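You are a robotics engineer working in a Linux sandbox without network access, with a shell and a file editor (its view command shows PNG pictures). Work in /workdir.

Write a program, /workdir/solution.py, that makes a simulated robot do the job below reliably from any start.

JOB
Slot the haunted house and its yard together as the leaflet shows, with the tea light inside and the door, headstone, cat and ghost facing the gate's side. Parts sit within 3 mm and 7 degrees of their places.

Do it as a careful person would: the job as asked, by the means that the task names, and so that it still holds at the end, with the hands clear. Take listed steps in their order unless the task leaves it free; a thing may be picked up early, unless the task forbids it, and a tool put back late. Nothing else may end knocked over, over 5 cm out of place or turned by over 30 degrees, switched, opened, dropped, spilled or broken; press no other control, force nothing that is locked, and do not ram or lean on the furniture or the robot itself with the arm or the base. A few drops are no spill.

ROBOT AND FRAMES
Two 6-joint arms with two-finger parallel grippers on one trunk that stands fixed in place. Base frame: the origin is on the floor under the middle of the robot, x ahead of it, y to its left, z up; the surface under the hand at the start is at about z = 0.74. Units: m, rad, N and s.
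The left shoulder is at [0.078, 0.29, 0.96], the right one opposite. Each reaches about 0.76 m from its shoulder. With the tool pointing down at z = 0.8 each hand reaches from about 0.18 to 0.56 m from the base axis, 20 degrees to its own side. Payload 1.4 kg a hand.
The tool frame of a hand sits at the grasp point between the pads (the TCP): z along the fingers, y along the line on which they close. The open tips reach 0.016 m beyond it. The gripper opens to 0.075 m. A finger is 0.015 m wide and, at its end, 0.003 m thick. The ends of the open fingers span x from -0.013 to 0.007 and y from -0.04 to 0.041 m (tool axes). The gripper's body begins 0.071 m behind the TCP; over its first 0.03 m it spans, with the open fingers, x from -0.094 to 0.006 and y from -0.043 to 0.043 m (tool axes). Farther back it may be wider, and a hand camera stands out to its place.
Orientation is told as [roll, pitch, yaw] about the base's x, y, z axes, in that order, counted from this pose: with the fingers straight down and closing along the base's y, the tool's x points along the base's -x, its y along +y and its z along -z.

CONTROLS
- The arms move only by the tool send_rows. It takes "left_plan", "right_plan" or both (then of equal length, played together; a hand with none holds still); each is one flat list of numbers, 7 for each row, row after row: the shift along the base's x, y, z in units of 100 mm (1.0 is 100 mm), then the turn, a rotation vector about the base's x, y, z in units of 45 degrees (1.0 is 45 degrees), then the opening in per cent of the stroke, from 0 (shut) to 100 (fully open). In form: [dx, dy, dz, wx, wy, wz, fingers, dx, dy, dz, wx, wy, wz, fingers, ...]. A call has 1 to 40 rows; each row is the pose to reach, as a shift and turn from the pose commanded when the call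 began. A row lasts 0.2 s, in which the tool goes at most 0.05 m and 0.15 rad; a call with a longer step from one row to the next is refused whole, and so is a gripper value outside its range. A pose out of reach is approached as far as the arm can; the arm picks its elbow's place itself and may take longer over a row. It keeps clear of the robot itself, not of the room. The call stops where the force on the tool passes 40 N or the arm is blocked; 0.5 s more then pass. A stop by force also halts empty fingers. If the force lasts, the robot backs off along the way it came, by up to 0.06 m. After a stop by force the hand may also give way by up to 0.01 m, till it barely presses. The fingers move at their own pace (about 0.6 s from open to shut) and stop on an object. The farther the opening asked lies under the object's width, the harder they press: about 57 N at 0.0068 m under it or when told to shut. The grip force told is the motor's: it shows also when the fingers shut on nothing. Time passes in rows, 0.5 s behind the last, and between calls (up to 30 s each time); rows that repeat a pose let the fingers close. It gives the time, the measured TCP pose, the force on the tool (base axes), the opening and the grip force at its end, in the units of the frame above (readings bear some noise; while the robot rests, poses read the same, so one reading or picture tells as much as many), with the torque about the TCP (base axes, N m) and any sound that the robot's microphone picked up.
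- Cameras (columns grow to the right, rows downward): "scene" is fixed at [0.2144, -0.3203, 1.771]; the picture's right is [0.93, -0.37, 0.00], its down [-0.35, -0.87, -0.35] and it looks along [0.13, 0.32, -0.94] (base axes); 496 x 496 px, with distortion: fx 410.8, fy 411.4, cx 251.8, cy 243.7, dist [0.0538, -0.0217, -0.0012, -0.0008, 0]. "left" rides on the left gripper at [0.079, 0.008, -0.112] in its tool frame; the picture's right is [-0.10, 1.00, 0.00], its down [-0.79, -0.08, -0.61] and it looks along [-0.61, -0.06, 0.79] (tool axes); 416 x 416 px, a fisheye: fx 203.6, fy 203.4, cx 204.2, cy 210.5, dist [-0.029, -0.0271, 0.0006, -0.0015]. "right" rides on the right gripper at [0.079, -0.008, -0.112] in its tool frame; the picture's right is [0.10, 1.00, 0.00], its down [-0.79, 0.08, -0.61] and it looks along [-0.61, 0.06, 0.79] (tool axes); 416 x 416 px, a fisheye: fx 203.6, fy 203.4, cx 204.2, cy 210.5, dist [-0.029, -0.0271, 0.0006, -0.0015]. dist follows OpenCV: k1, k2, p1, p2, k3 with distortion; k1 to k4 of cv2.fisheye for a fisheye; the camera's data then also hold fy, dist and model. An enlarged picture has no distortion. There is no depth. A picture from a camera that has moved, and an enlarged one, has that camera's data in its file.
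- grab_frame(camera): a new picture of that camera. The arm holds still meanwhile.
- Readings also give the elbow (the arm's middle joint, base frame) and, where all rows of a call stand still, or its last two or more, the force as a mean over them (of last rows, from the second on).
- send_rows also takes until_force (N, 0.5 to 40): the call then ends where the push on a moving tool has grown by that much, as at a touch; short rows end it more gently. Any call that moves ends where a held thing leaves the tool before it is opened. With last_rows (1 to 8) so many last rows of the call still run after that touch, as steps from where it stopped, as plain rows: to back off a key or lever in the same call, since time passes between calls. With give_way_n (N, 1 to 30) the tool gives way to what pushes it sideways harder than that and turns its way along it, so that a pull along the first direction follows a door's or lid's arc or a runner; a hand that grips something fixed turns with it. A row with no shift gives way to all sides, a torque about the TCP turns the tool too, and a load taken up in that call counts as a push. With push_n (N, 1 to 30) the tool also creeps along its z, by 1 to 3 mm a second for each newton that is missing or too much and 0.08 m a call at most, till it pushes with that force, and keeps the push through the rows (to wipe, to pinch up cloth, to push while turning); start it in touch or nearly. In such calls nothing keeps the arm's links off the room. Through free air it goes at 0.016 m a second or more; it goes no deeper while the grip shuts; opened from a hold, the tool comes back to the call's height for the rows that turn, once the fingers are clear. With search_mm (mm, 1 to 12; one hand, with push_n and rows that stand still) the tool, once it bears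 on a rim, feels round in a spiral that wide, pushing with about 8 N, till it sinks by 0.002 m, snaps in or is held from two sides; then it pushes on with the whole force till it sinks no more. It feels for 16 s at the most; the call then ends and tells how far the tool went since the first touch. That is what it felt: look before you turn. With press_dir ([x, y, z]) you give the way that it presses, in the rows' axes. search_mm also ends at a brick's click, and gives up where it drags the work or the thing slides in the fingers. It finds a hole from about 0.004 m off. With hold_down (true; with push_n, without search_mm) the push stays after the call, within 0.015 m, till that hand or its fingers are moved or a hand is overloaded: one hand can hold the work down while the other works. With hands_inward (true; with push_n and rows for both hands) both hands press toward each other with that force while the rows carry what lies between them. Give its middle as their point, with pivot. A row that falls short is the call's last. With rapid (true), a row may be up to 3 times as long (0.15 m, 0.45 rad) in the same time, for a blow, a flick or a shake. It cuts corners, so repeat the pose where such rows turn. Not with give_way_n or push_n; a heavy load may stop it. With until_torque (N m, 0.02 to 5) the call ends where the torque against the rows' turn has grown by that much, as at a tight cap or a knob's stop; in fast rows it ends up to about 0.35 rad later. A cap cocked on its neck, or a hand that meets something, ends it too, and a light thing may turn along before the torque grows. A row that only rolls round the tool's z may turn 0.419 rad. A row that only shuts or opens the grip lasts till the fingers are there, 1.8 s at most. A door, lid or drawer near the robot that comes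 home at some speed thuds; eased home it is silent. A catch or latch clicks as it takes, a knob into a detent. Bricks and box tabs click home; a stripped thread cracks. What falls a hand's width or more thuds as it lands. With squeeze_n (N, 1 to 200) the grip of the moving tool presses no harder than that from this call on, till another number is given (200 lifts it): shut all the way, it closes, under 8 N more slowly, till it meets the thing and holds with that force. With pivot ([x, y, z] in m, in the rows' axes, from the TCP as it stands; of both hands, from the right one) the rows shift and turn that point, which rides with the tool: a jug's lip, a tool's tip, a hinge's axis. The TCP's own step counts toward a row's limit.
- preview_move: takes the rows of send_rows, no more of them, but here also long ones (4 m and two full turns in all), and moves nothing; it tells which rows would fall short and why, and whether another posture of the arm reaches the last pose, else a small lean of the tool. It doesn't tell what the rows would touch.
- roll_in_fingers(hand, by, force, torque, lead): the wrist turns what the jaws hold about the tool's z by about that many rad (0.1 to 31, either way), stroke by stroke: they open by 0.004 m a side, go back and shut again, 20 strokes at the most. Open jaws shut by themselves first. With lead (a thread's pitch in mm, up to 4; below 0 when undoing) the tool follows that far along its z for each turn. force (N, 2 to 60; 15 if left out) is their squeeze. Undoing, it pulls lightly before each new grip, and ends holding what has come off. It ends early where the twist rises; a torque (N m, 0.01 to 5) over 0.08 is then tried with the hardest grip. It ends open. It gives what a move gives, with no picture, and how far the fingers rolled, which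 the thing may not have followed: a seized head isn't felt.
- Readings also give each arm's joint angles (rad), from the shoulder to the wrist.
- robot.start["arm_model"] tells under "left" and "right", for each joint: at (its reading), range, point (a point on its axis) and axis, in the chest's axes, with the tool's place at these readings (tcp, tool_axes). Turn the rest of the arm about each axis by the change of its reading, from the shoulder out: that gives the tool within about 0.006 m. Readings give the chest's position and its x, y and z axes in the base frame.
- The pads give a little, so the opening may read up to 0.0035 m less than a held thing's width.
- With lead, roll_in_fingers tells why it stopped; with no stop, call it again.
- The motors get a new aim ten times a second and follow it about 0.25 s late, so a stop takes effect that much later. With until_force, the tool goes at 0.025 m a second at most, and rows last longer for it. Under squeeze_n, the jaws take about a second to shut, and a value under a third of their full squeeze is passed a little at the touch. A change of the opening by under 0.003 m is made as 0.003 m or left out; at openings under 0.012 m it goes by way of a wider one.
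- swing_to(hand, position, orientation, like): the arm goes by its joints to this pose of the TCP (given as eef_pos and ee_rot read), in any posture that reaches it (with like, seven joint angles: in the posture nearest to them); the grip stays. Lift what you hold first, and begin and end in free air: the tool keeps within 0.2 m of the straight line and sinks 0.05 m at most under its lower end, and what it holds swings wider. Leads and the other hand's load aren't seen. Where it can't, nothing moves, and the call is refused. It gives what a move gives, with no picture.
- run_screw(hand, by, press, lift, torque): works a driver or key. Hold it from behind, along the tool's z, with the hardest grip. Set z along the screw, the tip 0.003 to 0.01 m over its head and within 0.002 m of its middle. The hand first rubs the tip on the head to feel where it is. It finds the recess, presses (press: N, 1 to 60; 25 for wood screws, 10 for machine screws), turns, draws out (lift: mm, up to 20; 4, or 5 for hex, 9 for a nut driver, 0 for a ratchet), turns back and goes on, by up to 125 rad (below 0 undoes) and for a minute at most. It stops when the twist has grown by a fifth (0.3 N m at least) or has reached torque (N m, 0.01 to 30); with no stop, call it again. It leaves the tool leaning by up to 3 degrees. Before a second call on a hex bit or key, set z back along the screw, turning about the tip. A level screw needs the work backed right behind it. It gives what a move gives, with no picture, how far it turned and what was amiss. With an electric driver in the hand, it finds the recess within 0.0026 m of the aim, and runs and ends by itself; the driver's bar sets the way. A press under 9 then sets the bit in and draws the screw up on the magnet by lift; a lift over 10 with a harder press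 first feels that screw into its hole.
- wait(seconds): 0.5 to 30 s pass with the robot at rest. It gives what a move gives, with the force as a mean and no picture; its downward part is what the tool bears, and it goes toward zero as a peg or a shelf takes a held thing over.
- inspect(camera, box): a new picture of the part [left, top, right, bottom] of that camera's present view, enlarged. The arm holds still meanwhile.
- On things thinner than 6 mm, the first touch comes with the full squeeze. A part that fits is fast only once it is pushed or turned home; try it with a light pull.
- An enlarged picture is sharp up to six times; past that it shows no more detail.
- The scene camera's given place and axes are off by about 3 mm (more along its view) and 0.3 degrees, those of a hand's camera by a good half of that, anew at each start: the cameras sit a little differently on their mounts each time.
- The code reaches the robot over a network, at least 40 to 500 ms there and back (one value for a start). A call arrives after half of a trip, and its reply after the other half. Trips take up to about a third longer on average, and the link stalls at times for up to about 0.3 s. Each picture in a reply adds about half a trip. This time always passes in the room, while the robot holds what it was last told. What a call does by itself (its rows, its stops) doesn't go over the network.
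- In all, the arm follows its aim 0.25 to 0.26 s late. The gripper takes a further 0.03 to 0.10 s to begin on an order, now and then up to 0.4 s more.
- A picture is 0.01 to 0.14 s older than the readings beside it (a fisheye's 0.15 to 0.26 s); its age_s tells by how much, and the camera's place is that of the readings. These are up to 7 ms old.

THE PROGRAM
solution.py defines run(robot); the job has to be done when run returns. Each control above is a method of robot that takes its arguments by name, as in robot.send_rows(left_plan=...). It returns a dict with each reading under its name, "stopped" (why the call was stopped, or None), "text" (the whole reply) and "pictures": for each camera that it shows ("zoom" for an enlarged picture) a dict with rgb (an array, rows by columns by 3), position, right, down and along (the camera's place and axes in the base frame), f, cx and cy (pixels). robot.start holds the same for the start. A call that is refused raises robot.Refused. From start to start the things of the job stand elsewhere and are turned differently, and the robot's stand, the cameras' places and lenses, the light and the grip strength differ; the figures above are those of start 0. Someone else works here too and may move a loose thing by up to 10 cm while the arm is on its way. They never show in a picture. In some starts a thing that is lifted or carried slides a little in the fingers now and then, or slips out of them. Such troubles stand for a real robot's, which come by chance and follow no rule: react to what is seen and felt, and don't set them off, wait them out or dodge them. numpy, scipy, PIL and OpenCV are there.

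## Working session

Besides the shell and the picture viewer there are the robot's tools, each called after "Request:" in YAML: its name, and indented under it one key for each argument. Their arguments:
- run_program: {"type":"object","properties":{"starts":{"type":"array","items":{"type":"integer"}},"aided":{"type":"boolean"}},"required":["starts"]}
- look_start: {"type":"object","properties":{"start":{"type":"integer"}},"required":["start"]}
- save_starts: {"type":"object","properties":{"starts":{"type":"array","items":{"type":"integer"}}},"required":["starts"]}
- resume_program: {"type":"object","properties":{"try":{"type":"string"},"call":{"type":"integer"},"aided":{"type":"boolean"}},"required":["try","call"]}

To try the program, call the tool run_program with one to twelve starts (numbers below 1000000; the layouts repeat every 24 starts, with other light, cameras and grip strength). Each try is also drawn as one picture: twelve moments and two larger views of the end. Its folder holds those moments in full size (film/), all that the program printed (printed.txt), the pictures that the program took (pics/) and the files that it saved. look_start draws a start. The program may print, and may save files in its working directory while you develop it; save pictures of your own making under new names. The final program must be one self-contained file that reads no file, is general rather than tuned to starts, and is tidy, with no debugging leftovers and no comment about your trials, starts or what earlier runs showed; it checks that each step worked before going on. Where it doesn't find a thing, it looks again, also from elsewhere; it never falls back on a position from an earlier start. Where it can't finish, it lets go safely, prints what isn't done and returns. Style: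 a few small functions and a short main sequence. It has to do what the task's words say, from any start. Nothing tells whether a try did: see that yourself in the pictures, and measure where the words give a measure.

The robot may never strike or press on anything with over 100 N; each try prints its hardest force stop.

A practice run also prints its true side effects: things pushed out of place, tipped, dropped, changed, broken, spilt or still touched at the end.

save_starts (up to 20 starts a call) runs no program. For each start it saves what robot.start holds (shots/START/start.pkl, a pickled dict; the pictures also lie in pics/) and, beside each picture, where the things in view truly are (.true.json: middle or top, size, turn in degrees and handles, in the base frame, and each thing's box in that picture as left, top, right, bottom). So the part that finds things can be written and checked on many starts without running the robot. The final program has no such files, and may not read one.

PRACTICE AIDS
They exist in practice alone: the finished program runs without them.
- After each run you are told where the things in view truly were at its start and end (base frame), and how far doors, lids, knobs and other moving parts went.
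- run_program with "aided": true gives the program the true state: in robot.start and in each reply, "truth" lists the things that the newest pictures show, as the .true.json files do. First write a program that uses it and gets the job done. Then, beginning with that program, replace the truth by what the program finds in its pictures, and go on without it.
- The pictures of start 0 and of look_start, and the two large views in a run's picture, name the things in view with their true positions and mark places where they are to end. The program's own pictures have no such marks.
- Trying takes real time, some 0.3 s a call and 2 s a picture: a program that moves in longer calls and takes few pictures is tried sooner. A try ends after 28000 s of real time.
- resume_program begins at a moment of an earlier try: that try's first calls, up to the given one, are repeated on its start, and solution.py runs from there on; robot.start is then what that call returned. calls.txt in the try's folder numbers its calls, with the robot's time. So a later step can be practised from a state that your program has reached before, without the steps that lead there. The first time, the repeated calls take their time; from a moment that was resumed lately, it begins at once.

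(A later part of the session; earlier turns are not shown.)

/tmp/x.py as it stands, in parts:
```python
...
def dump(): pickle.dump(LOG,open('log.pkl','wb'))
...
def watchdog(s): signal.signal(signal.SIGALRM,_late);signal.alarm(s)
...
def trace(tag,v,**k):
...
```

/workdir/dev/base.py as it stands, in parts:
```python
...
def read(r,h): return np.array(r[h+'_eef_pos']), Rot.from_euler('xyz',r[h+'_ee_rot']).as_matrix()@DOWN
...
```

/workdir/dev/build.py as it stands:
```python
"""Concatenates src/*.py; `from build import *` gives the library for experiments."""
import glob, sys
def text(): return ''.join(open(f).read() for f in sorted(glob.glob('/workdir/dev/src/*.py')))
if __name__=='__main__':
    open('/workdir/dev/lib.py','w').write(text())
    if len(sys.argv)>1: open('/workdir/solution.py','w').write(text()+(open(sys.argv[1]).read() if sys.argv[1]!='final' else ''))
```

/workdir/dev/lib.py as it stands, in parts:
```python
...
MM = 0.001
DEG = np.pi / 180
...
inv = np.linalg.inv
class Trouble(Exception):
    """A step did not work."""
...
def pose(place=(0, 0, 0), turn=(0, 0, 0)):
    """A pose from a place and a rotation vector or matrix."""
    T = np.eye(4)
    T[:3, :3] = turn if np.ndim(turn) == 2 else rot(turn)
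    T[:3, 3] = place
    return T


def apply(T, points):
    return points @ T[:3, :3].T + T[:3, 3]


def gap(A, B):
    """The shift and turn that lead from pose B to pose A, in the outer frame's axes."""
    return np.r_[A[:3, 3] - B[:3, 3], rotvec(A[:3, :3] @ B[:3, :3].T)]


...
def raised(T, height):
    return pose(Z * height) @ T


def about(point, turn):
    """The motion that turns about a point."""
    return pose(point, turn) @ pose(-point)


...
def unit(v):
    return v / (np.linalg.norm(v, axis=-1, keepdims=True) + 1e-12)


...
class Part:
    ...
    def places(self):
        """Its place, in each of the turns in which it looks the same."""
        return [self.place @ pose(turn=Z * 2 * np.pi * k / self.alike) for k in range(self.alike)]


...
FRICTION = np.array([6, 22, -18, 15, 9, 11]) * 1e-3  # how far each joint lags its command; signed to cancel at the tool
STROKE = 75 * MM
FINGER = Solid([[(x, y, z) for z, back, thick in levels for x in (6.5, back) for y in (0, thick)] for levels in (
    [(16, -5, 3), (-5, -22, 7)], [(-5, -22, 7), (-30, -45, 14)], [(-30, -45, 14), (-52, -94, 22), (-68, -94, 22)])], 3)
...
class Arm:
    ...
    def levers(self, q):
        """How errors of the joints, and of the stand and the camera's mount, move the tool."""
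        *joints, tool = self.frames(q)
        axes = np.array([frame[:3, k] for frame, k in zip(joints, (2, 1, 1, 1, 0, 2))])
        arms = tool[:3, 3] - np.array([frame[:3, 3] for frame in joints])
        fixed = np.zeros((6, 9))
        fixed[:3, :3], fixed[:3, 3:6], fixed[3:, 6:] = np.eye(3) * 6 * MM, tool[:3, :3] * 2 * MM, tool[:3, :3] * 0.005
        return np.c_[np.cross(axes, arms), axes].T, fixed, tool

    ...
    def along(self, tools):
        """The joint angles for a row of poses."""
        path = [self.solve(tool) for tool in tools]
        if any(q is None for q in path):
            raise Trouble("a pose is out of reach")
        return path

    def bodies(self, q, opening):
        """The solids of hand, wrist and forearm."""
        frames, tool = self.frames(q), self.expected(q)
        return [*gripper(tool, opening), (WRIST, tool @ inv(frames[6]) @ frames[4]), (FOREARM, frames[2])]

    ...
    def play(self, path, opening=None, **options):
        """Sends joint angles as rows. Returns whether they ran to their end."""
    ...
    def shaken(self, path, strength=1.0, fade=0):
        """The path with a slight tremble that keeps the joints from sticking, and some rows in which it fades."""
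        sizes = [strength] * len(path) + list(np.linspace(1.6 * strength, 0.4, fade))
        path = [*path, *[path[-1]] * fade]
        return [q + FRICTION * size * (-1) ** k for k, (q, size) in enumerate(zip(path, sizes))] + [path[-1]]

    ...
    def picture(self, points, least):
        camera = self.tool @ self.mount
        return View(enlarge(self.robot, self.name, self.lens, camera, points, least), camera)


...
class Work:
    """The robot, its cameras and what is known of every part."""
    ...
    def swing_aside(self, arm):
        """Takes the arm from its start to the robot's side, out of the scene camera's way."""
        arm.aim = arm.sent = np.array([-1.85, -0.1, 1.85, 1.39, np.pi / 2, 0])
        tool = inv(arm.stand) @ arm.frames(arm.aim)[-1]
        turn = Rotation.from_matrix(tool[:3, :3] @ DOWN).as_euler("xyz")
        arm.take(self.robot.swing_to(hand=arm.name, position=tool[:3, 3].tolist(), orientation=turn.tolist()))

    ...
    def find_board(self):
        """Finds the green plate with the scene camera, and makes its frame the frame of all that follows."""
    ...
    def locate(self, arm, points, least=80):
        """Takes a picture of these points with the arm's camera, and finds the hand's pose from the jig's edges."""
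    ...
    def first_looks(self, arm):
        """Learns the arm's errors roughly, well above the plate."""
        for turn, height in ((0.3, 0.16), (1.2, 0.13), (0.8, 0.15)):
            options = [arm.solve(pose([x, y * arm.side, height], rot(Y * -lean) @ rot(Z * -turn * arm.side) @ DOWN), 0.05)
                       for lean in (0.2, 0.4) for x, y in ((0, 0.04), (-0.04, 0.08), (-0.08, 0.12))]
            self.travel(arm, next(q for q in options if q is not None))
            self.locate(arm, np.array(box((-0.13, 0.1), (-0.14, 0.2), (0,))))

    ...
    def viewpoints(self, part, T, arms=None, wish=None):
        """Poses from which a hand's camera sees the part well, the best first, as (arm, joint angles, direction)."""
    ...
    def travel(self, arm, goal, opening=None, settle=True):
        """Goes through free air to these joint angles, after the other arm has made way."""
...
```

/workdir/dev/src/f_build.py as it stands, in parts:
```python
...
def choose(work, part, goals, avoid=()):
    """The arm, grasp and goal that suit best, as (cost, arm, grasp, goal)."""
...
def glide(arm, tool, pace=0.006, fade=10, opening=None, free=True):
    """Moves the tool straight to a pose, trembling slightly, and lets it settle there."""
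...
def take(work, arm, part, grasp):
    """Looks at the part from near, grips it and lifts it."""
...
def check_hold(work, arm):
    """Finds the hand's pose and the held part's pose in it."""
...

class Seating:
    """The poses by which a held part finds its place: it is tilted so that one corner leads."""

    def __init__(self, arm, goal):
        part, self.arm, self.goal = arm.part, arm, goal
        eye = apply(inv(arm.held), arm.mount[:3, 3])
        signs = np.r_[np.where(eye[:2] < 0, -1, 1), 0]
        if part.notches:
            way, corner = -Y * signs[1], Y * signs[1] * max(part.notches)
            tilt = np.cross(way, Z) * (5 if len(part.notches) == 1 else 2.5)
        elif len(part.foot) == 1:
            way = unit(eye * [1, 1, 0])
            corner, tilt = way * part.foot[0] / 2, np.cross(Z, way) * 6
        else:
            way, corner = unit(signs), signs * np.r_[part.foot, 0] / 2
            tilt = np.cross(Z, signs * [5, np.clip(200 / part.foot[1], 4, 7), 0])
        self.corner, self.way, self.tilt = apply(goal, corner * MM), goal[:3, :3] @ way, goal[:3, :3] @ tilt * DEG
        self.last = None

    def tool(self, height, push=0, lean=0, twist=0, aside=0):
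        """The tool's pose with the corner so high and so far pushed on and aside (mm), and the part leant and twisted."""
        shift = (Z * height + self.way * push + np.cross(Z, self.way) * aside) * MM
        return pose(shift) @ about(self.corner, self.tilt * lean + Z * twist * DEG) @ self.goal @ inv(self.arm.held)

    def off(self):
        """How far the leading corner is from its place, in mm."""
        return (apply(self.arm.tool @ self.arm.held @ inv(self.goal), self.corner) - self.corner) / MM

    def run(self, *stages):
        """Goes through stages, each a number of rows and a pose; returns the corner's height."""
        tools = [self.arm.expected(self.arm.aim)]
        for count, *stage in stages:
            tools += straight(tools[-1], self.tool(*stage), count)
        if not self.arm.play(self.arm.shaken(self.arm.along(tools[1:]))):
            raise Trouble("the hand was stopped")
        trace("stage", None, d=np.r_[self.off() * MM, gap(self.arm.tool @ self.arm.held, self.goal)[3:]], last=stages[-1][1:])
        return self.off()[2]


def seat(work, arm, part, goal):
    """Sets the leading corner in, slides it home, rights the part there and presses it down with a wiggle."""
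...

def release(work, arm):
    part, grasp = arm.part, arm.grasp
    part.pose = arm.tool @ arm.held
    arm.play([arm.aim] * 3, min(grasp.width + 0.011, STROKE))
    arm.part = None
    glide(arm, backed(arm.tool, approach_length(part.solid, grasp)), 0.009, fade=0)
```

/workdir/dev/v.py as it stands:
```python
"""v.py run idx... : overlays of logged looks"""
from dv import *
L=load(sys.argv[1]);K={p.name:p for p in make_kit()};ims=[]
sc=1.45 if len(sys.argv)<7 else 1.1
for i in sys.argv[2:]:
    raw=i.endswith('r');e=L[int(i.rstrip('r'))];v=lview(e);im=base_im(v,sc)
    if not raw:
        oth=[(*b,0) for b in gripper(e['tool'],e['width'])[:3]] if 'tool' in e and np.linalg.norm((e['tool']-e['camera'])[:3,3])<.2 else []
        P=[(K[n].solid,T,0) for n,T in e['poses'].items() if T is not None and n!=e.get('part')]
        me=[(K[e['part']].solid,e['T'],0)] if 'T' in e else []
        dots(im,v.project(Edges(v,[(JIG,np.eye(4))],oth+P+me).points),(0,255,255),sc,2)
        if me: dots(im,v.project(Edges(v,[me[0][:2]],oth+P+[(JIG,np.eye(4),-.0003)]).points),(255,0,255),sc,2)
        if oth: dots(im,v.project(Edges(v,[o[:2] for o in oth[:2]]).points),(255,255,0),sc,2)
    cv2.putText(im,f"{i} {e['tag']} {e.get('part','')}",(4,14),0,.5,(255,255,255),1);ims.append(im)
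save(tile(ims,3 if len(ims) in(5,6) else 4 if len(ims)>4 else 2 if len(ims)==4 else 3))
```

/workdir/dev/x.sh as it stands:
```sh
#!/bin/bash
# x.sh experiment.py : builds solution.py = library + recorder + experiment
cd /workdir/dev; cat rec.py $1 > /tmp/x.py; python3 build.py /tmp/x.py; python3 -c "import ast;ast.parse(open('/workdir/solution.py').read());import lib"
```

```bash
cd /workdir; ls runs; cat runs/015*/printed.txt | cut -c1-170; cat runs/016*/printed.txt | cut -c1-200 | head -50
```

```text
002_start1
003_start11
004_start0
005_start0
006_start2
007_start0
008_start0
009_start1
010_start1
011_start1
012_start1
013_start0
014_start0
015_start0
016_start0
0.8538172841072083 [ 0.34  -0.071  0.753]
  19 scene  #0 cam 0.00 0.0mm
  24 wide   #1 cam 0.88 5.0mm part=roof way=[ 0.9  0.  -0.5]
  24 zoom   #2 cam 0.00 0.0mm part=roof
  26 wide   #3 cam 0.96 2.3mm part=roof way=[ 0.3 -0.6 -0.8]
  26 zoom   #4 cam 0.00 0.0mm part=roof
  29 wide   #5 cam 0.90 1.3mm part=spire way=[ 0.6  0.  -0.8]
  29 zoom   #6 cam 0.00 0.0mm part=spire
  31 wide   #7 cam 0.93 2.7mm part=spire way=[ 0.  -0.6 -0.8]
  31 zoom   #8 cam 0.00 0.0mm part=spire
  34 wide   #9 cam 0.86 0.8mm part=tower way=[ 0.6  0.  -0.8]
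  34 zoom   #10 cam 0.00 0.0mm part=tower
  36 wide   #11 cam 0.85 1.2mm part=tower way=[ 0.8 -0.4 -0.5]
  36 zoom   #12 cam 0.00 0.0mm part=tower
  38 wide   #13 cam 0.88 0.8mm part=tea light way=[ 0.6  0.  -0.8]
  39 zoom   #14 cam 0.00 0.0mm part=tea light
===== stone gable left True [ 0.    -0.5   -0.866]
  44 pre     -0.54   0.49  -0.02  -0.03   1.45  -0.01 #15 cam 0.90 5.1mm part=stone gable found=0.479
  46 grip     0.50   0.30  -0.86  -0.11  -0.00  -0.01 width=0.0032
  51 hold    -0.19   0.23   0.68   0.04  -0.40   0.14 #16 cam 0.96 0.7mm part=stone gable found=0.908 width=0.003
  53 hold     0.04   0.04   0.10  -0.03   0.01   0.05 #17 cam 0.96 1.1mm part=stone gable found=0.927 width=0.003
  53 hover   -1.09   0.04  -1.41   0.11   0.12   0.01 sag=[-0.4 -3.8 -1.1 -1.1 -2.4 -0.9]
  55 stage    1.23   1.27   2.14  -4.63   5.52  -0.32 last=(-2, 8, 1)
  57 stage   -0.13  -0.82   0.81  -0.49   0.16   0.08 last=(-8,)
  58 hold    -0.28  -0.21   1.06   0.07  -0.60  -0.02 #18 cam 0.97 1.2mm part=stone gable found=0.896 width=0.003
  58 end      0.15  -0.45   0.51  -1.02   0.25   0.14
  59 stage   -0.03  -0.95  -0.03  -0.82   0.26   0.02 last=(-2,)
===== door wall left True [ 0.    -0.342 -0.94 ]
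  62 pre     -0.38   0.89  -0.01  -0.01   1.90   0.75 #19 cam 0.76 1.7mm part=door wall found=0.659
  64 grip    -1.02   0.55  -1.24   0.02   0.06   0.25 width=0.0032
  70 hold    -0.97   0.25   0.36   0.05  -0.33   0.17 #20 cam 0.98 1.0mm part=door wall found=0.933 width=0.0032
  72 hold     0.01   0.01   0.17  -0.02   0.03   0.03 #21 cam 0.98 1.8mm part=door wall found=0.933 width=0.0032
  72 hover   -0.04  -0.10   0.14   0.08  -0.10   0.01 sag=[ 0.4 -3.  -1.1 -0.7 -2.6  0.5]
  74 stage    1.67  -1.35   5.70  -5.10   5.19  -0.02 last=(-2, 8, 1)
  77 stage    0.12  -3.58   9.88  -1.47   0.01   0.33 last=(-8,)
  80 stage    3.91  -5.63  10.31  -1.18  -1.16  -0.25 last=(np.float64(-5.1238183389911125),)
  83 stage    6.98  -9.22  10.35  -1.96  -1.69  -0.26 last=(np.float64(-7.1888299844273185),)
  86 stage    8.26 -11.19  10.38  -2.29  -1.71  -0.55 last=(np.float64(-9.64609439066497),)
  87 hold     0.04  -0.14   0.25   0.08   0.06  -0.04 #22 cam 0.98 1.4mm part=door wall found=0.919 width=0.0032
  87 end      6.95 -12.28  11.40  -2.24  -1.63  -0.79
  88 stage    0.21  -0.68  13.26  -0.01  -0.08   0.13 last=(15,)
  90 hold    -0.01   0.07   0.11  -0.05   0.04   0.05 #23 cam 0.99 1.0mm part=door wall found=0.944 width=0.0032
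  90 hover   -2.45  -0.94  -1.20   0.26   0.24  -0.15 sag=[-1.3 -4.7 -0.4 -2.4 -2.7 -0.9]
  92 stage    1.72  -2.58   5.02  -5.52   5.29  -0.08 last=(-2, 8, 1)
  95 stage   -0.18  -5.32   9.32  -1.70   0.40   0.17 last=(-8,)
  97 stage    4.79  -7.60  10.25  -1.52  -1.20  -0.20 last=(np.float64(-5.677193537337551),)
 100 stage    6.92  -8.51  10.02  -1.84  -1.76  -0.31 last=(np.float64(-7.253720191485838),)
 102 stage   10.28 -11.53  10.52  -2.16  -2.05  -0.32 last=(np.float64(-9.977487528292025),)
 103 hold     0.09  -0.04   0.14   0.02   0.10  -0.00 #24 cam 0.98 0.2mm part=door wall found=0.944 width=0.0032
 103 end     10.20 -11.44  11.19  -2.04  -2.07  -0.36
 104 stage    0.33   0.43  12.83   0.03   0.02   0.01 last=(15,)
 107 hold     0.03   0.07   0.10  -0.05   0.03   0.02 #25 cam 0.99 0.7mm part=door wall found=0.941 width=0.0032
 107 hover   -0.11  -0.82   1.29  -0.12  -0.16  -0.19 sag=[-2.7 -3.6  1.5 -3.5 -1.8  0.8]
 109 stage    1.67  -1.33   4.93  -5.41   5.51   0.11 last=(-2, 8, 1)
 111 stage    0.50  -3.46   8.83  -1.50   0.09   0.37 last=(-8,)
 114 stage    2.33  -6.11   9.74  -1.52  -0.81   0.30 last=(np.float64(-6.169950778857393),)
 117 stage    7.55  -7.46   9.61  -1.86  -1.82  -0.27 last=(np.float64(-7.759799767845815),)
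 120 stage    9.17 -10.73   9.79  -2.26  -2.05  -0.25 last=(np.float64(-10.389588651295602),)
 120 hold     0.04  -0.07   0.16   0.02   0.05  -0.00 #26 cam 0.98 0.4mm part=door wall found=0.927 width=0.0032
 120 end      8.71 -10.47  10.83  -2.17  -2.03  -0.31
 122 stage   -1.46   0.57  12.20   0.11   0.10  -0.27 last=(15,)
0 1 [ 11.  47.   7. -55.  -3.   1.] [ 0.37 -2.5  -0.06  1.42  0.09  0.03] [-2.3, 3.6, 8.5]  -2.62  -1.27 -21.68  -0.02  -0.20  -0.45
0 -1 [-16.  45.  10. -57.   6.  -0.] [-1.21 -3.   -0.69  1.09 -0.4   0.17] [-4.1, -0.2, 9.1]   0.13   1.07 -21.90  -0.31   0.23   0.36
1 1 [ -0.  67.   7. -55.   6.  -1.] [ 0.22 -3.76 -0.99  1.24  0.11 -0.01] [-1.6, 2.5, 11.2]  -1.22   0.07 -21.99  -0.35   0.20   0.18
1 -1 [ -1.  27.   9. -56.   6.  -2.] [ 0.08 -1.68  0.4   1.36  0.01  0.06] [-3.1, 3.4, 6.4]  -1.04  -0.34 -21.48  -0.40   0.17   0.18
2 1 [ -0.  50.  21. -50.   7.  -1.] [ 0.3  -4.5  -2.9  -0.13  0.15 -0.03] [2.8, -1.9, 10.6]  -1.32   0.17 -21.77  -0.50   0.11   0.18
2 -1 [  1.  40.   1. -66.   7.  -2.] [ 0.15 -2.33 -0.22  1.19  0.08  0.04] [-2.0, 2.5, 7.7]  -0.34  -0.33 -21.62  -0.20   0.38   0.30
3 1 [  2.  39.  22. -20.   5.  -1.] [-0.55 -3.16 -1.48  0.4  -0.18  0.08] [-1.0, -1.0, 8.2]  -0.31   0.58 -21.56   0.02   0.46   0.30
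3 -1 [  -1.   41.   17. -112.    6.   -4.] [ 0.32 -3.26 -1.17  0.9   0.13 -0.03] [0.0, 1.2, 9.5]  -0.86  -0.94 -22.00  -0.27   0.27   0.30
4 1 [ -7.  40.  19. -63.  38.  -4.] [-0.95 -3.77 -2.11  0.21 -0.39  0.08] [-0.6, -2.8, 9.4]   1.04   0.37 -21.57   0.81  -0.94  -0.05
4 -1 [  3.  41.  19. -66. -39.   1.] [ 0.37 -3.79 -2.34  0.    0.29  0.01] [2.3, -1.2, 9.1]  -1.65  -1.08 -21.44  -0.73   0.98   0.24
5 1 [  2.  42.  16. -59.  -6.  12.] [ 0.22 -3.24 -1.48  0.52  0.16 -0.16] [0.7, 0.5, 8.7]  -1.39  -1.12 -21.85   0.11  -0.33   5.27
Traceback (most recent call last):
  File "solution.py", line 1089, in run
    a.play([q]*2);r=robot.send_rows(left_plan=[0,0,0,0,0,0,0]*6);a.take(r)
    ~~~~~~^^^^^^^
  File "solution.py", line 657, in play
    reply = self.robot.send_rows(**{self.name + "_plan": [float(v) for v in rows]}, **options)
Refused: row 1 steps farther than a row can; nothing moved
```

```bash
cd /workdir/dev; python3 - <<'E'
import re
s=open('src/d_arm.py').read()
s=s.replace("STROKE = 75 * MM\n","STIFFNESS = np.array([80, 80, 80, 10, 10, 10])  # N m per rad\nSTROKE = 75 * MM\n")
s=s.replace("""        axes = np.array([frame[:3, k] for frame, k in zip(joints, (2, 1, 1, 1, 0, 2))])
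""","""        senses = (-self.side, 1, 1, 1, self.side, self.side)
        axes = np.array([frame[:3, k] * sense for frame, k, sense in zip(joints, (2, 1, 1, 1, 0, 2), senses)])
""")
s=s.replace('''    def bodies(self, q, opening):
''','''    def pressing(self, tool, point, force):
        """The joint angles to aim at, so that at this pose of the tool a point of it presses with this force."""
        q = self.along([tool])[0]
        return q + self.levers(q)[0].T @ np.r_[force, np.cross(point - tool[:3, 3], force)] / STIFFNESS

    def bodies(self, q, opening):
''')
open('src/d_arm.py','w').write(s)
s=open('src/f_build.py').read()
a=s.index("class Seating:");b=s.index("def release(")
s=s[:a]+'''class Seating:
    """How a held part finds its place: tilted so that one corner leads, and pressed with small, set forces."""

    def __init__(self, arm, goal):
        part, self.arm, self.goal = arm.part, arm, goal
        eye = apply(inv(arm.held), arm.mount[:3, 3])
        signs = np.r_[np.where(eye[:2] < 0, -1, 1), 0]
        if part.notches:
            way, corner = -Y * signs[1], Y * signs[1] * max(part.notches)
            tilt = np.cross(way, Z) * (5 if len(part.notches) == 1 else 2.5)
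        elif len(part.foot) == 1:
            way = unit(eye * [1, 1, 0])
            corner, tilt = way * part.foot[0] / 2, np.cross(Z, way) * 6
        else:
            way, corner = unit(signs), signs * np.r_[part.foot, 0] / 2
            tilt = np.cross(Z, signs * [5, np.clip(200 / part.foot[1], 4, 7), 0])
        self.corner, self.way, self.tilt = apply(goal, corner * MM), goal[:3, :3] @ way, goal[:3, :3] @ tilt * DEG
        self.state = {}

    def tool(self, height, shift=0, lean=0, twist=0):
        """The tool's pose with the corner so high and so far on (mm), and the part leant and twisted (degrees)."""
        turn = about(self.corner, self.tilt * lean + Z * twist * DEG)
        return pose((Z * height + self.way * shift) * MM) @ turn @ self.goal @ inv(self.arm.held)

    def aim(self, down=0, on=0, aside=0, **place):
        """The joint angles to aim at for a pose and for forces (N) down, on along the corner's way and aside."""
        point = self.goal[:3, 3] + (self.corner - self.goal[:3, 3]) * place["lean"] + Z * place["height"] * MM
        return self.arm.pressing(self.tool(**place), point, self.way * on + np.cross(Z, self.way) * aside - Z * down)

    def off(self):
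        """How far the leading corner is from its place, in mm."""
        return (apply(self.arm.tool @ self.arm.held @ inv(self.goal), self.corner) - self.corner) / MM

    def run(self, *stages):
        """Goes through stages, each a number of rows and the values that change in them; returns the corner's height."""
        path = []
        for count, changes in stages:
            before, self.state = self.state, {**self.state, **changes}
            for share in (np.arange(count) + 1) / count:
                path.append(self.aim(**{name: before.get(name, 0) * (1 - share) + value * share
                                        for name, value in self.state.items()}))
        if not self.arm.play(self.arm.shaken(path)):
            raise Trouble("the hand was stopped")
        trace("stage", None, d=np.r_[self.off() * MM, gap(self.arm.tool @ self.arm.held, self.goal)[3:]],
              s=" ".join(f"{n[0]}{v:.1f}" for n, v in self.state.items() if v))
        return self.off()[2]

    def enter(self):
        """Sets the corner in, slides it home and rights the part there."""
        depth = self.arm.part.depth
        if self.arm.part.notches:
            self.run((10, dict(height=depth + 4)), (3, dict(height=depth + 2, lean=1)))
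        height = self.run((2, dict(height=depth)), (3, dict(down=2.5)), (6, dict(on=2, shift=0)))
        height = self.run((3, dict(height=height, on=3, twist=1.5)), (3, dict(twist=-1.5)), (2, dict(twist=0)))
        return self.run((6, dict(height=height, lean=0, down=3.5)), (2, dict(twist=1.5)), (3, dict(twist=-1.5, on=1.5)),
                        (2, dict(twist=0, on=0)))

    def press_home(self, height):
        """Presses the part down with a wiggle that grows while it sticks."""
        size = 1.0
        for _ in range(8):
            if height < 1 or size > 2.2:
                break
            before = height
            height = self.run((3, dict(height=max(height - 2, 0), down=2 + 2 * size, on=size, twist=size, lean=0.1 * size)),
                              (3, dict(on=0, aside=size, twist=-size, lean=0)),
                              (3, dict(on=-size, aside=0, twist=size, lean=-0.1 * size)),
                              (3, dict(on=0, aside=-size, twist=-size, lean=0)), (2, dict(aside=0, twist=0)))
            size += 0.5 * (height > before - 2)
        return height


def seat(work, arm, part, goal):
    """Fits the held part into its place. Returns whether it went home."""
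    way = Seating(arm, goal)
    hover = dict(height=part.rise + 3.5, shift=-1.8, lean=0 if part.notches else 1)
    work.travel(arm, arm.along([raised(way.tool(**hover), 6 * MM)])[0])
    check_hold(work, arm)
    for attempt in range(3):
        glide(arm, way.tool(**hover), 0.004)
        check_hold(work, arm)
        trace("hover", None, d=gap(arm.tool, way.tool(**hover)), sag=arm.sag * 1000, way=way.way)
        way.state = hover
        height = way.press_home(way.enter())
        way.run((4, dict(height=height, down=0.5)))
        check_hold(work, arm)
        trace("end", None, d=gap(arm.tool @ arm.held, goal))
        if gap(arm.tool @ arm.held, goal)[2] < 2 * MM:
            return True
        way.run((2 + int(part.rise - height) // 4, dict(height=part.rise + 6, down=0)))
    return False


'''+s[b:]
open('src/f_build.py','w').write(s)
E
cat > e10.py <<'E'
watchdog(570)
NAMES=['stone gable','door wall','right window wall','left window wall','trunk','tree top','cat','ghost','left fence']
def run(robot):
    global W
    W=w=Work(robot)
    for a in w.arms: w.swing_aside(a)
    print(w.find_board(),inv(w.arms[0].stand)[:3,3])
    for a in w.arms[::-1]: w.first_looks(a)
    P={p.name:p for p in w.parts};S=w.arms[0].stand
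    for n,x,y,yaw in [('roof',.501,-.323,77+90),('tower',.532,-.208,-108),('spire',.37,-.27,0),('tea light',.37,-.35,0)]:
        P[n].pose=pose([x-.34,y+.065,0],Z*yaw*DEG)
    try:
        for n,xy in [('orange pumpkin', [0.218, -0.0514]), ('yellow pumpkin', [-0.138, -0.1919])]:
            P[n].pose=pose([*xy,-.008])
            for wish in [(1,0,-.3),(.2,-1,-.4)]:
                a,q,way=next(w.viewpoints(P[n],P[n].pose,None,unit(np.array(wish))))
                w.travel(a,q);v=w.locate(a,apply(P[n].pose,P[n].solid.corners),110);trace('wide',v,part=n,T=P[n].pose,way=way)
                trace('zoom',a.picture(apply(P[n].pose,P[n].solid.corners),36),part=n,T=P[n].pose)
    except Exception: traceback.print_exc()
    for p in w.parts:
        try:
            if p.name in NAMES:
                c,a,g,goal=choose(w,p,p.places())
                print('=====',p.name,c,a.name,g.flat,g.tool[:3,2])
                take(w,a,p,g)
                if not seat(w,a,p,goal): break
                release(w,a);p.pose=goal
        except Exception:
            traceback.print_exc()
            if any(a.part for a in w.arms): break
    dump()
E
./x.sh e10.py
```

```text
(no output)
```

Request:
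run_program:
  starts: [0]

```text
start 0: the program ran to its end; ended at 441 s after 143 calls; force stops 0; side effects: hh side0 is still touched; picture: runs/017_start0/film.png
truly, at the start (base frame, m): door wall middle [0.518, 0.203, 0.802], turned -90.0 degrees; stone gable wall middle [0.518, 0.065, 0.802], turned -90.0 degrees; window wall middle [0.45, 0.203, 0.777], turned -90.0 degrees; window wall middle [0.392, 0.203, 0.777], turned -90.0 degrees; gabled roof middle [0.501, -0.323, 0.784], turned 77.0 degrees; square tower middle [0.532, -0.208, 0.804], turned -108.0 degrees; tower spire middle [0.37, -0.27, 0.779], turned -90.0 degrees; battery tea light middle [0.37, -0.35, 0.767], turned -90.0 degrees; tree trunk middle [0.502, -0.045, 0.798], turned -90.0 degrees; tree top middle [0.5, -0.13, 0.8], turned -90.0 degrees; picket fence middle [0.33, 0.203, 0.768], turned -90.0 degrees; picket fence middle [0.282, 0.203, 0.768], turned -90.0 degrees; yard gate middle [0.235, 0.203, 0.775], turned -90.0 degrees; round headstone middle [0.25, 0.113, 0.77], turned -90.0 degrees; grave cross middle [0.31, 0.113, 0.773], turned -90.0 degrees; little ghost middle [0.43, 0.113, 0.773], turned -90.0 degrees
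truly, at the end (base frame, m): door wall middle [0.349, -0.054, 0.807], turned -90.0 degrees; stone gable wall middle [0.523, 0.065, 0.802], turned -90.0 degrees; window wall middle [0.381, -0.017, 0.853], turned 0.0 degrees; window wall middle [0.379, -0.092, 0.79], turned 0.0 degrees; gabled roof middle [0.501, -0.323, 0.784], turned 77.0 degrees; square tower middle [0.532, -0.208, 0.804], turned -108.0 degrees; tower spire middle [0.37, -0.27, 0.779], turned -90.0 degrees; battery tea light middle [0.37, -0.35, 0.767], turned -90.0 degrees; tree trunk middle [0.507, -0.045, 0.798], turned -90.0 degrees; tree top middle [0.5, -0.13, 0.8], turned -90.0 degrees; picket fence middle [0.33, 0.203, 0.768], turned -90.0 degrees; picket fence middle [0.282, 0.203, 0.768], turned -90.0 degrees; yard gate middle [0.235, 0.203, 0.775], turned -90.0 degrees; round headstone middle [0.25, 0.113, 0.77], turned -90.0 degrees; grave cross middle [0.31, 0.113, 0.773], turned -90.0 degrees; little ghost middle [0.43, 0.113, 0.773], turned -90.0 degrees
  0.11   0.12  -0.54  -0.28 s=h0.8 d4.0
 189 stage    1.46   0.90   0.37   0.11  -0.37  -0.17 s=h0.1 d0.5
 190 hold     0.12   0.08  -0.23  -0.08   0.01   0.02 #24 cam 0.81 3.0mm part=left window wall found=0.943 width=0.0032
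 190 end     -0.71  -0.11   2.26   0.45  -0.72  -0.54
 195 stage   -0.22  -0.10  64.56   0.30   0.33  -0.04 s=h68.0
 198 hold    -0.01  -0.07   0.23   0.05   0.07   0.01 #25 cam 0.83 0.1mm part=left window wall found=0.872 width=0.0032
 198 hover    0.08  -0.20  -0.08   0.03   0.13  -0.00 sag=[-1.  -2.  -3.9  0.7 -1.8  0.2] way=[ 1. -0.  0.]
 202 stage   -2.26   0.53  27.00   0.47  -1.82   0.21 s=h31.0 s-1.8 l1.0
 205 stage    3.22   1.10  24.67   0.53  -3.03   0.23 s=h29.0 l1.0 d2.5 o2.0
 207 stage    4.11   1.11  21.24  -0.05  -3.37  -0.03 s=h24.7 l1.0 d2.5 o3.0
 211 stage   -1.62   0.88  14.30   0.37   0.41   0.24 s=h21.2 d3.5
 215 stage   -1.90   1.21   2.78   0.13   0.42  -0.09 s=h12.3 d4.0
 219 stage   -0.26   0.58   1.70   0.16  -0.10  -0.20 s=h0.8 d4.0
 224 stage   -0.40   0.46   1.61   0.16  -0.05  -0.37 s=d5.0
 229 stage   -0.49  -0.30   1.35  -0.11  -0.06  -0.54 s=d6.0
 231 stage   -0.10  -0.40   1.87  -0.23  -0.07  -0.33 s=h1.4 d0.5
 232 hold     0.05   0.09  -0.22  -0.11  -0.05   0.01 #26 cam 0.78 0.9mm part=left window wall found=0.936 width=0.0032
 232 end     -0.69  -1.01   2.54  -0.11  -0.23  -0.45
 237 stage   -0.59  -0.30  64.32   0.17   0.33   0.23 s=h68.0
 240 hold    -0.11  -0.09   0.27   0.10   0.01  -0.02 #27 cam 0.83 0.3mm part=left window wall found=0.844 width=0.0032
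 240 hover    1.04   0.20   0.93  -0.22  -0.18   0.21 sag=[-0.7 -0.2 -4.2  1.3 -2.8 -0.7] way=[ 1. -0.  0.]
 243 stage   -3.19  -0.25  26.20   0.04  -1.70  -0.03 s=h31.0 s-1.8 l1.0
 247 stage    3.08   1.10  23.43   0.32  -2.89   0.20 s=h29.0 l1.0 d2.5 o2.0
 250 stage    3.73   0.74  20.71   0.18  -3.21  -0.19 s=h23.4 l1.0 d2.5 o3.0
 254 stage   -1.84   1.06  13.29   0.33   0.43  -0.03 s=h20.7 d3.5
 257 stage   -2.47  -0.30   3.24   0.25   0.58  -0.39 s=h11.3 d4.0
 260 stage   -0.28   0.70   1.54   0.11  -0.01  -0.25 s=h1.2 d4.0
 264 stage   -0.51   0.45   1.62   0.18   0.04  -0.64 s=d5.0
 267 stage   -0.28   0.58   1.16   0.19  -0.24  -0.53 s=d6.0
 269 stage   -0.19  -0.39   2.03  -0.11  -0.13  -0.29 s=h1.2 d0.5
 269 hold     0.05   0.10  -0.22  -0.12  -0.06   0.01 #28 cam 0.78 0.5mm part=left window wall found=0.946 width=0.0032
 269 end     -0.66  -0.44   2.52   0.05  -0.26  -0.32
 273 stage    0.83  -0.87  64.63  -0.02   0.14   0.05 s=h68.0
```

```bash
cd /workdir; head -c 9000 runs/017*/printed.txt | cut -c1-150
```

```text
0.8533791899681091 [ 0.34  -0.071  0.753]
  23 wide   #0 cam 0.90 6.7mm part=orange pumpkin way=[ 0.9  0.  -0.5]
  23 zoom   #1 cam 0.00 0.0mm part=orange pumpkin
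  27 wide   #2 cam 0.81 3.2mm part=orange pumpkin way=[ 0.  -0.9 -0.5]
  27 zoom   #3 cam 0.00 0.0mm part=orange pumpkin
  32 wide   #4 cam 0.86 2.5mm part=yellow pumpkin way=[ 0.3  0.  -1. ]
  33 zoom   #5 cam 0.00 0.0mm part=yellow pumpkin
  34 wide   #6 cam 0.90 1.0mm part=yellow pumpkin way=[ 0.3 -0.1 -1. ]
  35 zoom   #7 cam 0.00 0.0mm part=yellow pumpkin
===== stone gable 1.6061777775744455 left True [ 0.    -0.5   -0.866]
  40 pre     -0.44   0.17  -0.00  -0.02   0.70  -0.18 #8 cam 0.91 1.1mm part=stone gable found=0.269
Traceback (most recent call last):
  File "solution.py", line 1126, in run
    take(w,a,p,g)
    ~~~~^^^^^^^^^
  File "solution.py", line 936, in take
    raise Trouble(f"the {part.name} is not where it was")
<run_path>.Trouble: the stone gable is not where it was
===== door wall 0.45533222400137896 left True [ 0.    -0.342 -0.94 ]
  42 pre     -0.73   0.04   0.01  -0.02   0.72   0.28 #9 cam 0.79 0.9mm part=door wall found=0.38
  44 grip     0.26  -0.25  -0.73  -0.03   0.04   0.19 width=0.0032
  50 hold    -0.69   0.24   0.45   0.05  -0.33   0.15 #10 cam 0.98 1.6mm part=door wall found=0.947 width=0.0032
  52 hold    -0.33   0.02   0.81  -0.02  -0.66   0.06 #11 cam 0.98 0.9mm part=door wall found=0.965 width=0.0032
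  52 hover   -0.59   0.94  -1.04  -0.47   0.09   0.23 sag=[ 0.2 -1.  -5.   1.1 -1.1 -2.5] way=[0.7 0.7 0. ]
  54 stage    3.12   3.04   4.76  -3.24   4.61   0.11 s=h9.0 l1.0 d2.5 o2.0
  56 stage    4.08   3.50   1.24  -3.19   4.44  -0.23 s=h4.8 l1.0 d2.5 o3.0
  59 stage    0.31   1.13   2.63   0.24   0.08   0.15 s=h1.2 d3.5
  63 stage    0.72   0.95   1.97  -0.02  -0.22  -0.11 s=h0.6 d4.0
  67 stage    0.72   0.26   2.53   0.15  -0.16  -0.41 s=d5.0
  70 stage    0.53   0.54   1.64  -0.03  -0.06  -0.22 s=h0.5 d6.0
  71 stage    0.32  -0.13   2.57  -0.15   0.15  -0.24 s=h1.6 d0.5
  72 hold    -0.35  -0.12   0.36   0.07  -0.28  -0.01 #12 cam 0.99 0.2mm part=door wall found=0.927 width=0.0032
  72 end      0.25  -0.25   2.29  -0.33   0.17  -0.16
  73 stage    0.37   0.19  10.21   0.22   0.19  -0.15 s=h15.0
  76 hold     0.01   0.09   0.05  -0.07   0.01  -0.01 #13 cam 0.98 1.9mm part=door wall found=0.958 width=0.0032
  76 hover   -1.07  -1.50  -0.23  -0.12  -0.06  -0.28 sag=[ 0.4 -1.8 -4.7  1.6 -0.4 -1.1] way=[0.7 0.7 0. ]
  79 stage    3.21   2.62   6.85  -3.33   4.35   0.09 s=h9.0 l1.0 d2.5 o2.0
  81 stage    4.08   3.10   6.66  -3.27   4.14  -0.46 s=h6.8 l1.0 d2.5 o3.0
  84 stage    0.85   1.59   2.89   0.39   0.09   0.22 s=h6.7 d3.5
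  86 stage    1.04   0.77   1.89   0.04  -0.38  -0.08 s=h0.9 d4.0
  89 stage    1.33   1.18   1.59   0.04  -0.39  -0.20 s=d5.0
  92 stage    0.74   0.77   1.13  -0.02  -0.23  -0.31 s=d6.0
  94 stage    0.25  -0.17   1.83  -0.04  -0.11  -0.01 s=h1.1 d0.5
  94 hold    -0.19  -0.06   0.19   0.03  -0.12  -0.02 #14 cam 0.98 0.5mm part=door wall found=0.947 width=0.0032
  94 end      0.10  -0.35   2.19  -0.17  -0.06  -0.09
  96 stage    2.08   0.43  11.77   0.09  -0.10   0.14 s=h15.0
  99 hold    -0.01   0.06   0.07  -0.04  -0.00   0.01 #15 cam 0.98 1.3mm part=door wall found=0.961 width=0.0032
  99 hover   -0.55  -1.13   0.33   0.09  -0.16  -0.12 sag=[-0.1 -2.6 -1.7 -0.4 -2.3 -0.9] way=[0.7 0.7 0. ]
 101 stage    2.85   2.12   2.96  -3.44   4.46  -0.08 s=h9.0 l1.0 d2.5 o2.0
 103 stage    3.29   2.43   0.98  -3.60   4.54  -0.24 s=h3.0 l1.0 d2.5 o3.0
 106 stage   -0.01   0.56   1.90  -0.01   0.06   0.20 s=h1.0 d3.5
 109 stage    0.67   0.21   1.68  -0.11  -0.07  -0.17 s=d4.0
 112 stage    0.69   0.61   1.56   0.02  -0.29  -0.32 s=d5.0
 116 stage    2.19   1.82   1.13  -0.08  -0.36  -0.30 s=d6.0
 118 stage    1.22   0.62   1.86  -0.22  -0.18   0.04 s=h1.1 d0.5
 118 hold    -0.25  -0.06   0.25   0.03  -0.17   0.00 #16 cam 0.98 1.3mm part=door wall found=0.927 width=0.0032
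 118 end     -0.02  -0.33   1.81  -0.38  -0.11  -0.13
===== right window wall 2.130853254517665 left True [ 0.    -0.342 -0.94 ]
 123 pre     -0.10  -0.55  -0.00   0.03   0.48  -0.13 #17 cam 0.80 5.8mm part=right window wall found=0.925
 125 grip    -0.32   0.60   0.23  -0.02  -0.09   0.01 width=0.003
 132 hold    -0.99   0.16   0.00   0.07  -0.12   0.08 #18 cam 0.92 2.5mm part=right window wall found=0.879 width=0.003
 135 hold    -0.00   0.01   0.02  -0.02   0.02   0.03 #19 cam 0.92 0.2mm part=right window wall found=0.881 width=0.003
 135 hover   -0.22   0.68  -0.30   0.12   0.03   0.08 sag=[-1.3 -1.2 -5.7 -0.5 -1.4 -2.3] way=[ 1. -0.  0.]
 136 stage   -2.56   0.21  26.99   0.33  -1.71  -0.15 s=h31.0 s-1.8 l1.0
 138 stage    6.36   0.75  23.80   0.13  -3.31   0.54 s=h29.0 l1.0 d2.5 o2.0
 140 stage    7.78   0.51  21.25  -0.02  -3.62   0.20 s=h23.8 l1.0 d2.5 o3.0
 143 stage   -0.65   0.49  13.39   0.30   0.22   0.06 s=h21.2 d3.5
 146 stage   -0.90   0.61   1.92   0.37   0.55  -0.34 s=h11.4 d4.0
 149 stage    0.03  -0.14   0.49   0.12  -0.26  -0.41 s=d4.0
 150 stage    0.29  -0.08   1.64   0.01  -0.15  -0.16 s=h0.5 d0.5
 151 hold    -0.02   3.90   0.32   0.01  -0.15   0.10 #20 cam 0.98 0.5mm part=right window wall found=0.786 width=0.003
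 151 end      0.02   3.98   1.47   0.00  -0.31  -0.24
===== left window wall 0.12535652591279617 left True [ 0.    -0.174 -0.985]
 156 pre     -0.14  -0.72  -0.00   0.03   0.43  -0.08 #21 cam 0.76 1.0mm part=left window wall found=0.933
 158 grip     1.05   0.13   0.52  -0.03  -0.06  -0.09 width=0.0032
 164 hold    -1.46   0.15  -0.17   0.03   0.00   0.09 #22 cam 0.84 1.0mm part=left window wall found=0.914 width=0.0032
 166 hold    -0.11  -0.01   0.16  -0.01  -0.01   0.01 #23 cam 0.85 0.2mm part=left window wall found=0.853 width=0.0032
 166 hover   -0.01  -0.01   0.18  -0.09   0.07   0.16 sag=[-0.3 -0.8 -6.6  3.1 -0.8 -0. ] way=[ 1. -0.  0.]
 169 stage   -1.83   0.27  29.37   0.15  -1.72   0.19 s=h31.0 s-1.8 l1.0
 172 stage    4.91   0.95  24.38   0.39  -3.42   0.27 s=h29.0 l1.0 d2.5 o2.0
 175 stage    5.69   1.27  21.53   0.40  -3.56  -0.13 s=h24.4 l1.0 d2.5 o3.0
 178 stage   -0.71   0.42  14.72   0.40   0.23   0.16 s=h21.5 d3.5
 183 stage   -0.32   1.58   2.81   0.31   0.33  -0.09 s=h12.7 d4.0
 187 stage    0.62   0.55   0.11   0.12  -0.54  -0.28 s=h0.8 d4.0
 189 stage    1.46   0.90   0.37   0.11  -0.37  -0.17 s=h0.1 d0.5
 190 hold     0.12   0.08  -0.23  -0.08   0.01   0.02 #24 cam 0.81 3.0mm part=left window wall found=0.943 width=0.0032
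 190 end     -0.71  -0.11   2.26   0.45  -0.72  -0.54
 195 stage   -0.22  -0.10  64.56   0.30   0.33  -0.04 s=h68.0
 198 hold    -0.01  -0.07   0.23   0.05   0.07   0.01 #25 cam 0.83 0.1mm part=left window wall found=0.872 width=0.0032
 198 hover    0.08  -0.20  -0.08   0.03   0.13  -0.00 sag=[-1.  -2.  -3.9  0.7 -1.8  0.2] way=[ 1. -0.  0.]
 202 stage   -2.26   0.53  27.00   0.47  -1.82   0.21 s=h31.0 s-1.8 l1.0
 205 stage    3.22   1.10  24.67   0.53  -3.03   0.23 s=h29.0 l1.0 d2.5 o2.0
 207 stage    4.11   1.11  21.24  -0.05  -3.37  -0.03 s=h24.7 l1.0 d2.5 o3.0
 211 stage   -1.62   0.88  14.30   0.37   0.41   0.24 s=h21.2 d3.5
 215 stage   -1.90   1.21   2.78   0.13   0.42  -0.09 s=h12.3 d4.0
 219 stage   -0.26   0.58   1.70   0.16  -0.10  -0.20 s=h0.8 d4.0
 224 stage   -0.40   0.46   1.61   0.16  -0.05  -0.37 s=d5.0
 229 stage   -0.49  -0.30   1.35  -0.11  -0.06  -0.54 s=d6.0
 231 stage   -0.10  -0.40   1.87  -0.23  -0.07  -0.33 s=h1.4 d0.5
 232 hold     0.05   0.09  -0.22  -0.11  -0.05   0.01 #26 cam 0.78 0.9mm part=left window wall found=0.936 width=0.0032
 232 end     -0.69  -1.01   2.54  -0.11  -0.23  -0.45
 237 stage   -0.59  -0.30  64.32   0.17   0.33   0.23 s=h68.0
 240 hold    -0.11  -0.09   0.27   0.10   0.01  -0.02 #27 cam 0.83 0.3mm part=left window wall found=0.844 width=0.0032
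 240 hover    1.04   0.20   0.93  -0.22  -0.18   0.21 sag=[-0.7 -0.2 -4.2  1.3 -2.8 -0.7] way=[ 1. -0.  0.]
 243 stage   -3.19  -0.25  26.20   0.04  -1.70  -0.03 s=h31.0 s-1.8 l1.0
 247 stage    3.08   1.10  23.43   0.32  -2.89   0.20 s=h29.0 l1.0 d2.5 o2.0
 250 stage    3.73   0.74  20.71   0.18  -3.21  -0.19 s=h23.4 l1.0 d2.5 o3.0
 254 stage   -1.84   1.06  13.29   0.33   0.43  -0.03 s=h20.7 d3.5
 257 stage   -2.47  -0.30   3.24   0.25   0.58  -0.39 s=h11.3 d4.0
 260 stage   -0.28   0.70   1.54   0.11  -0.01  -0.25 s=h1.2 d4.0
 264 stage   -0.51   0.45   1.62   0.18   0.04  -0.64 s=d5.0
 267 stage   -0.28   0.58   1.16   0.19  -0.24  -0.53 s=d6.0
 269 stage   -0.19  -0.39   2.03  -0.11  -0.13  -0.29 s=h1.2 d0.5
 269 hold     0.05   0.10  -0.22  -0.12  -0.06   0.01 #28 cam 0.78 0.5mm part=left window wall found=0.946 width=0.0032
 269 end     -0.66  -0.44   2.52   0.05  -0.26  -0.32
 273 stage    0.83  -0.87  64.63  -0.02   0.14   0.05 s=h68.0
```

```bash
cd /workdir/dev; timeout 100 python3 v.py 017 12 20 24 8
```

```text
(no output)
```

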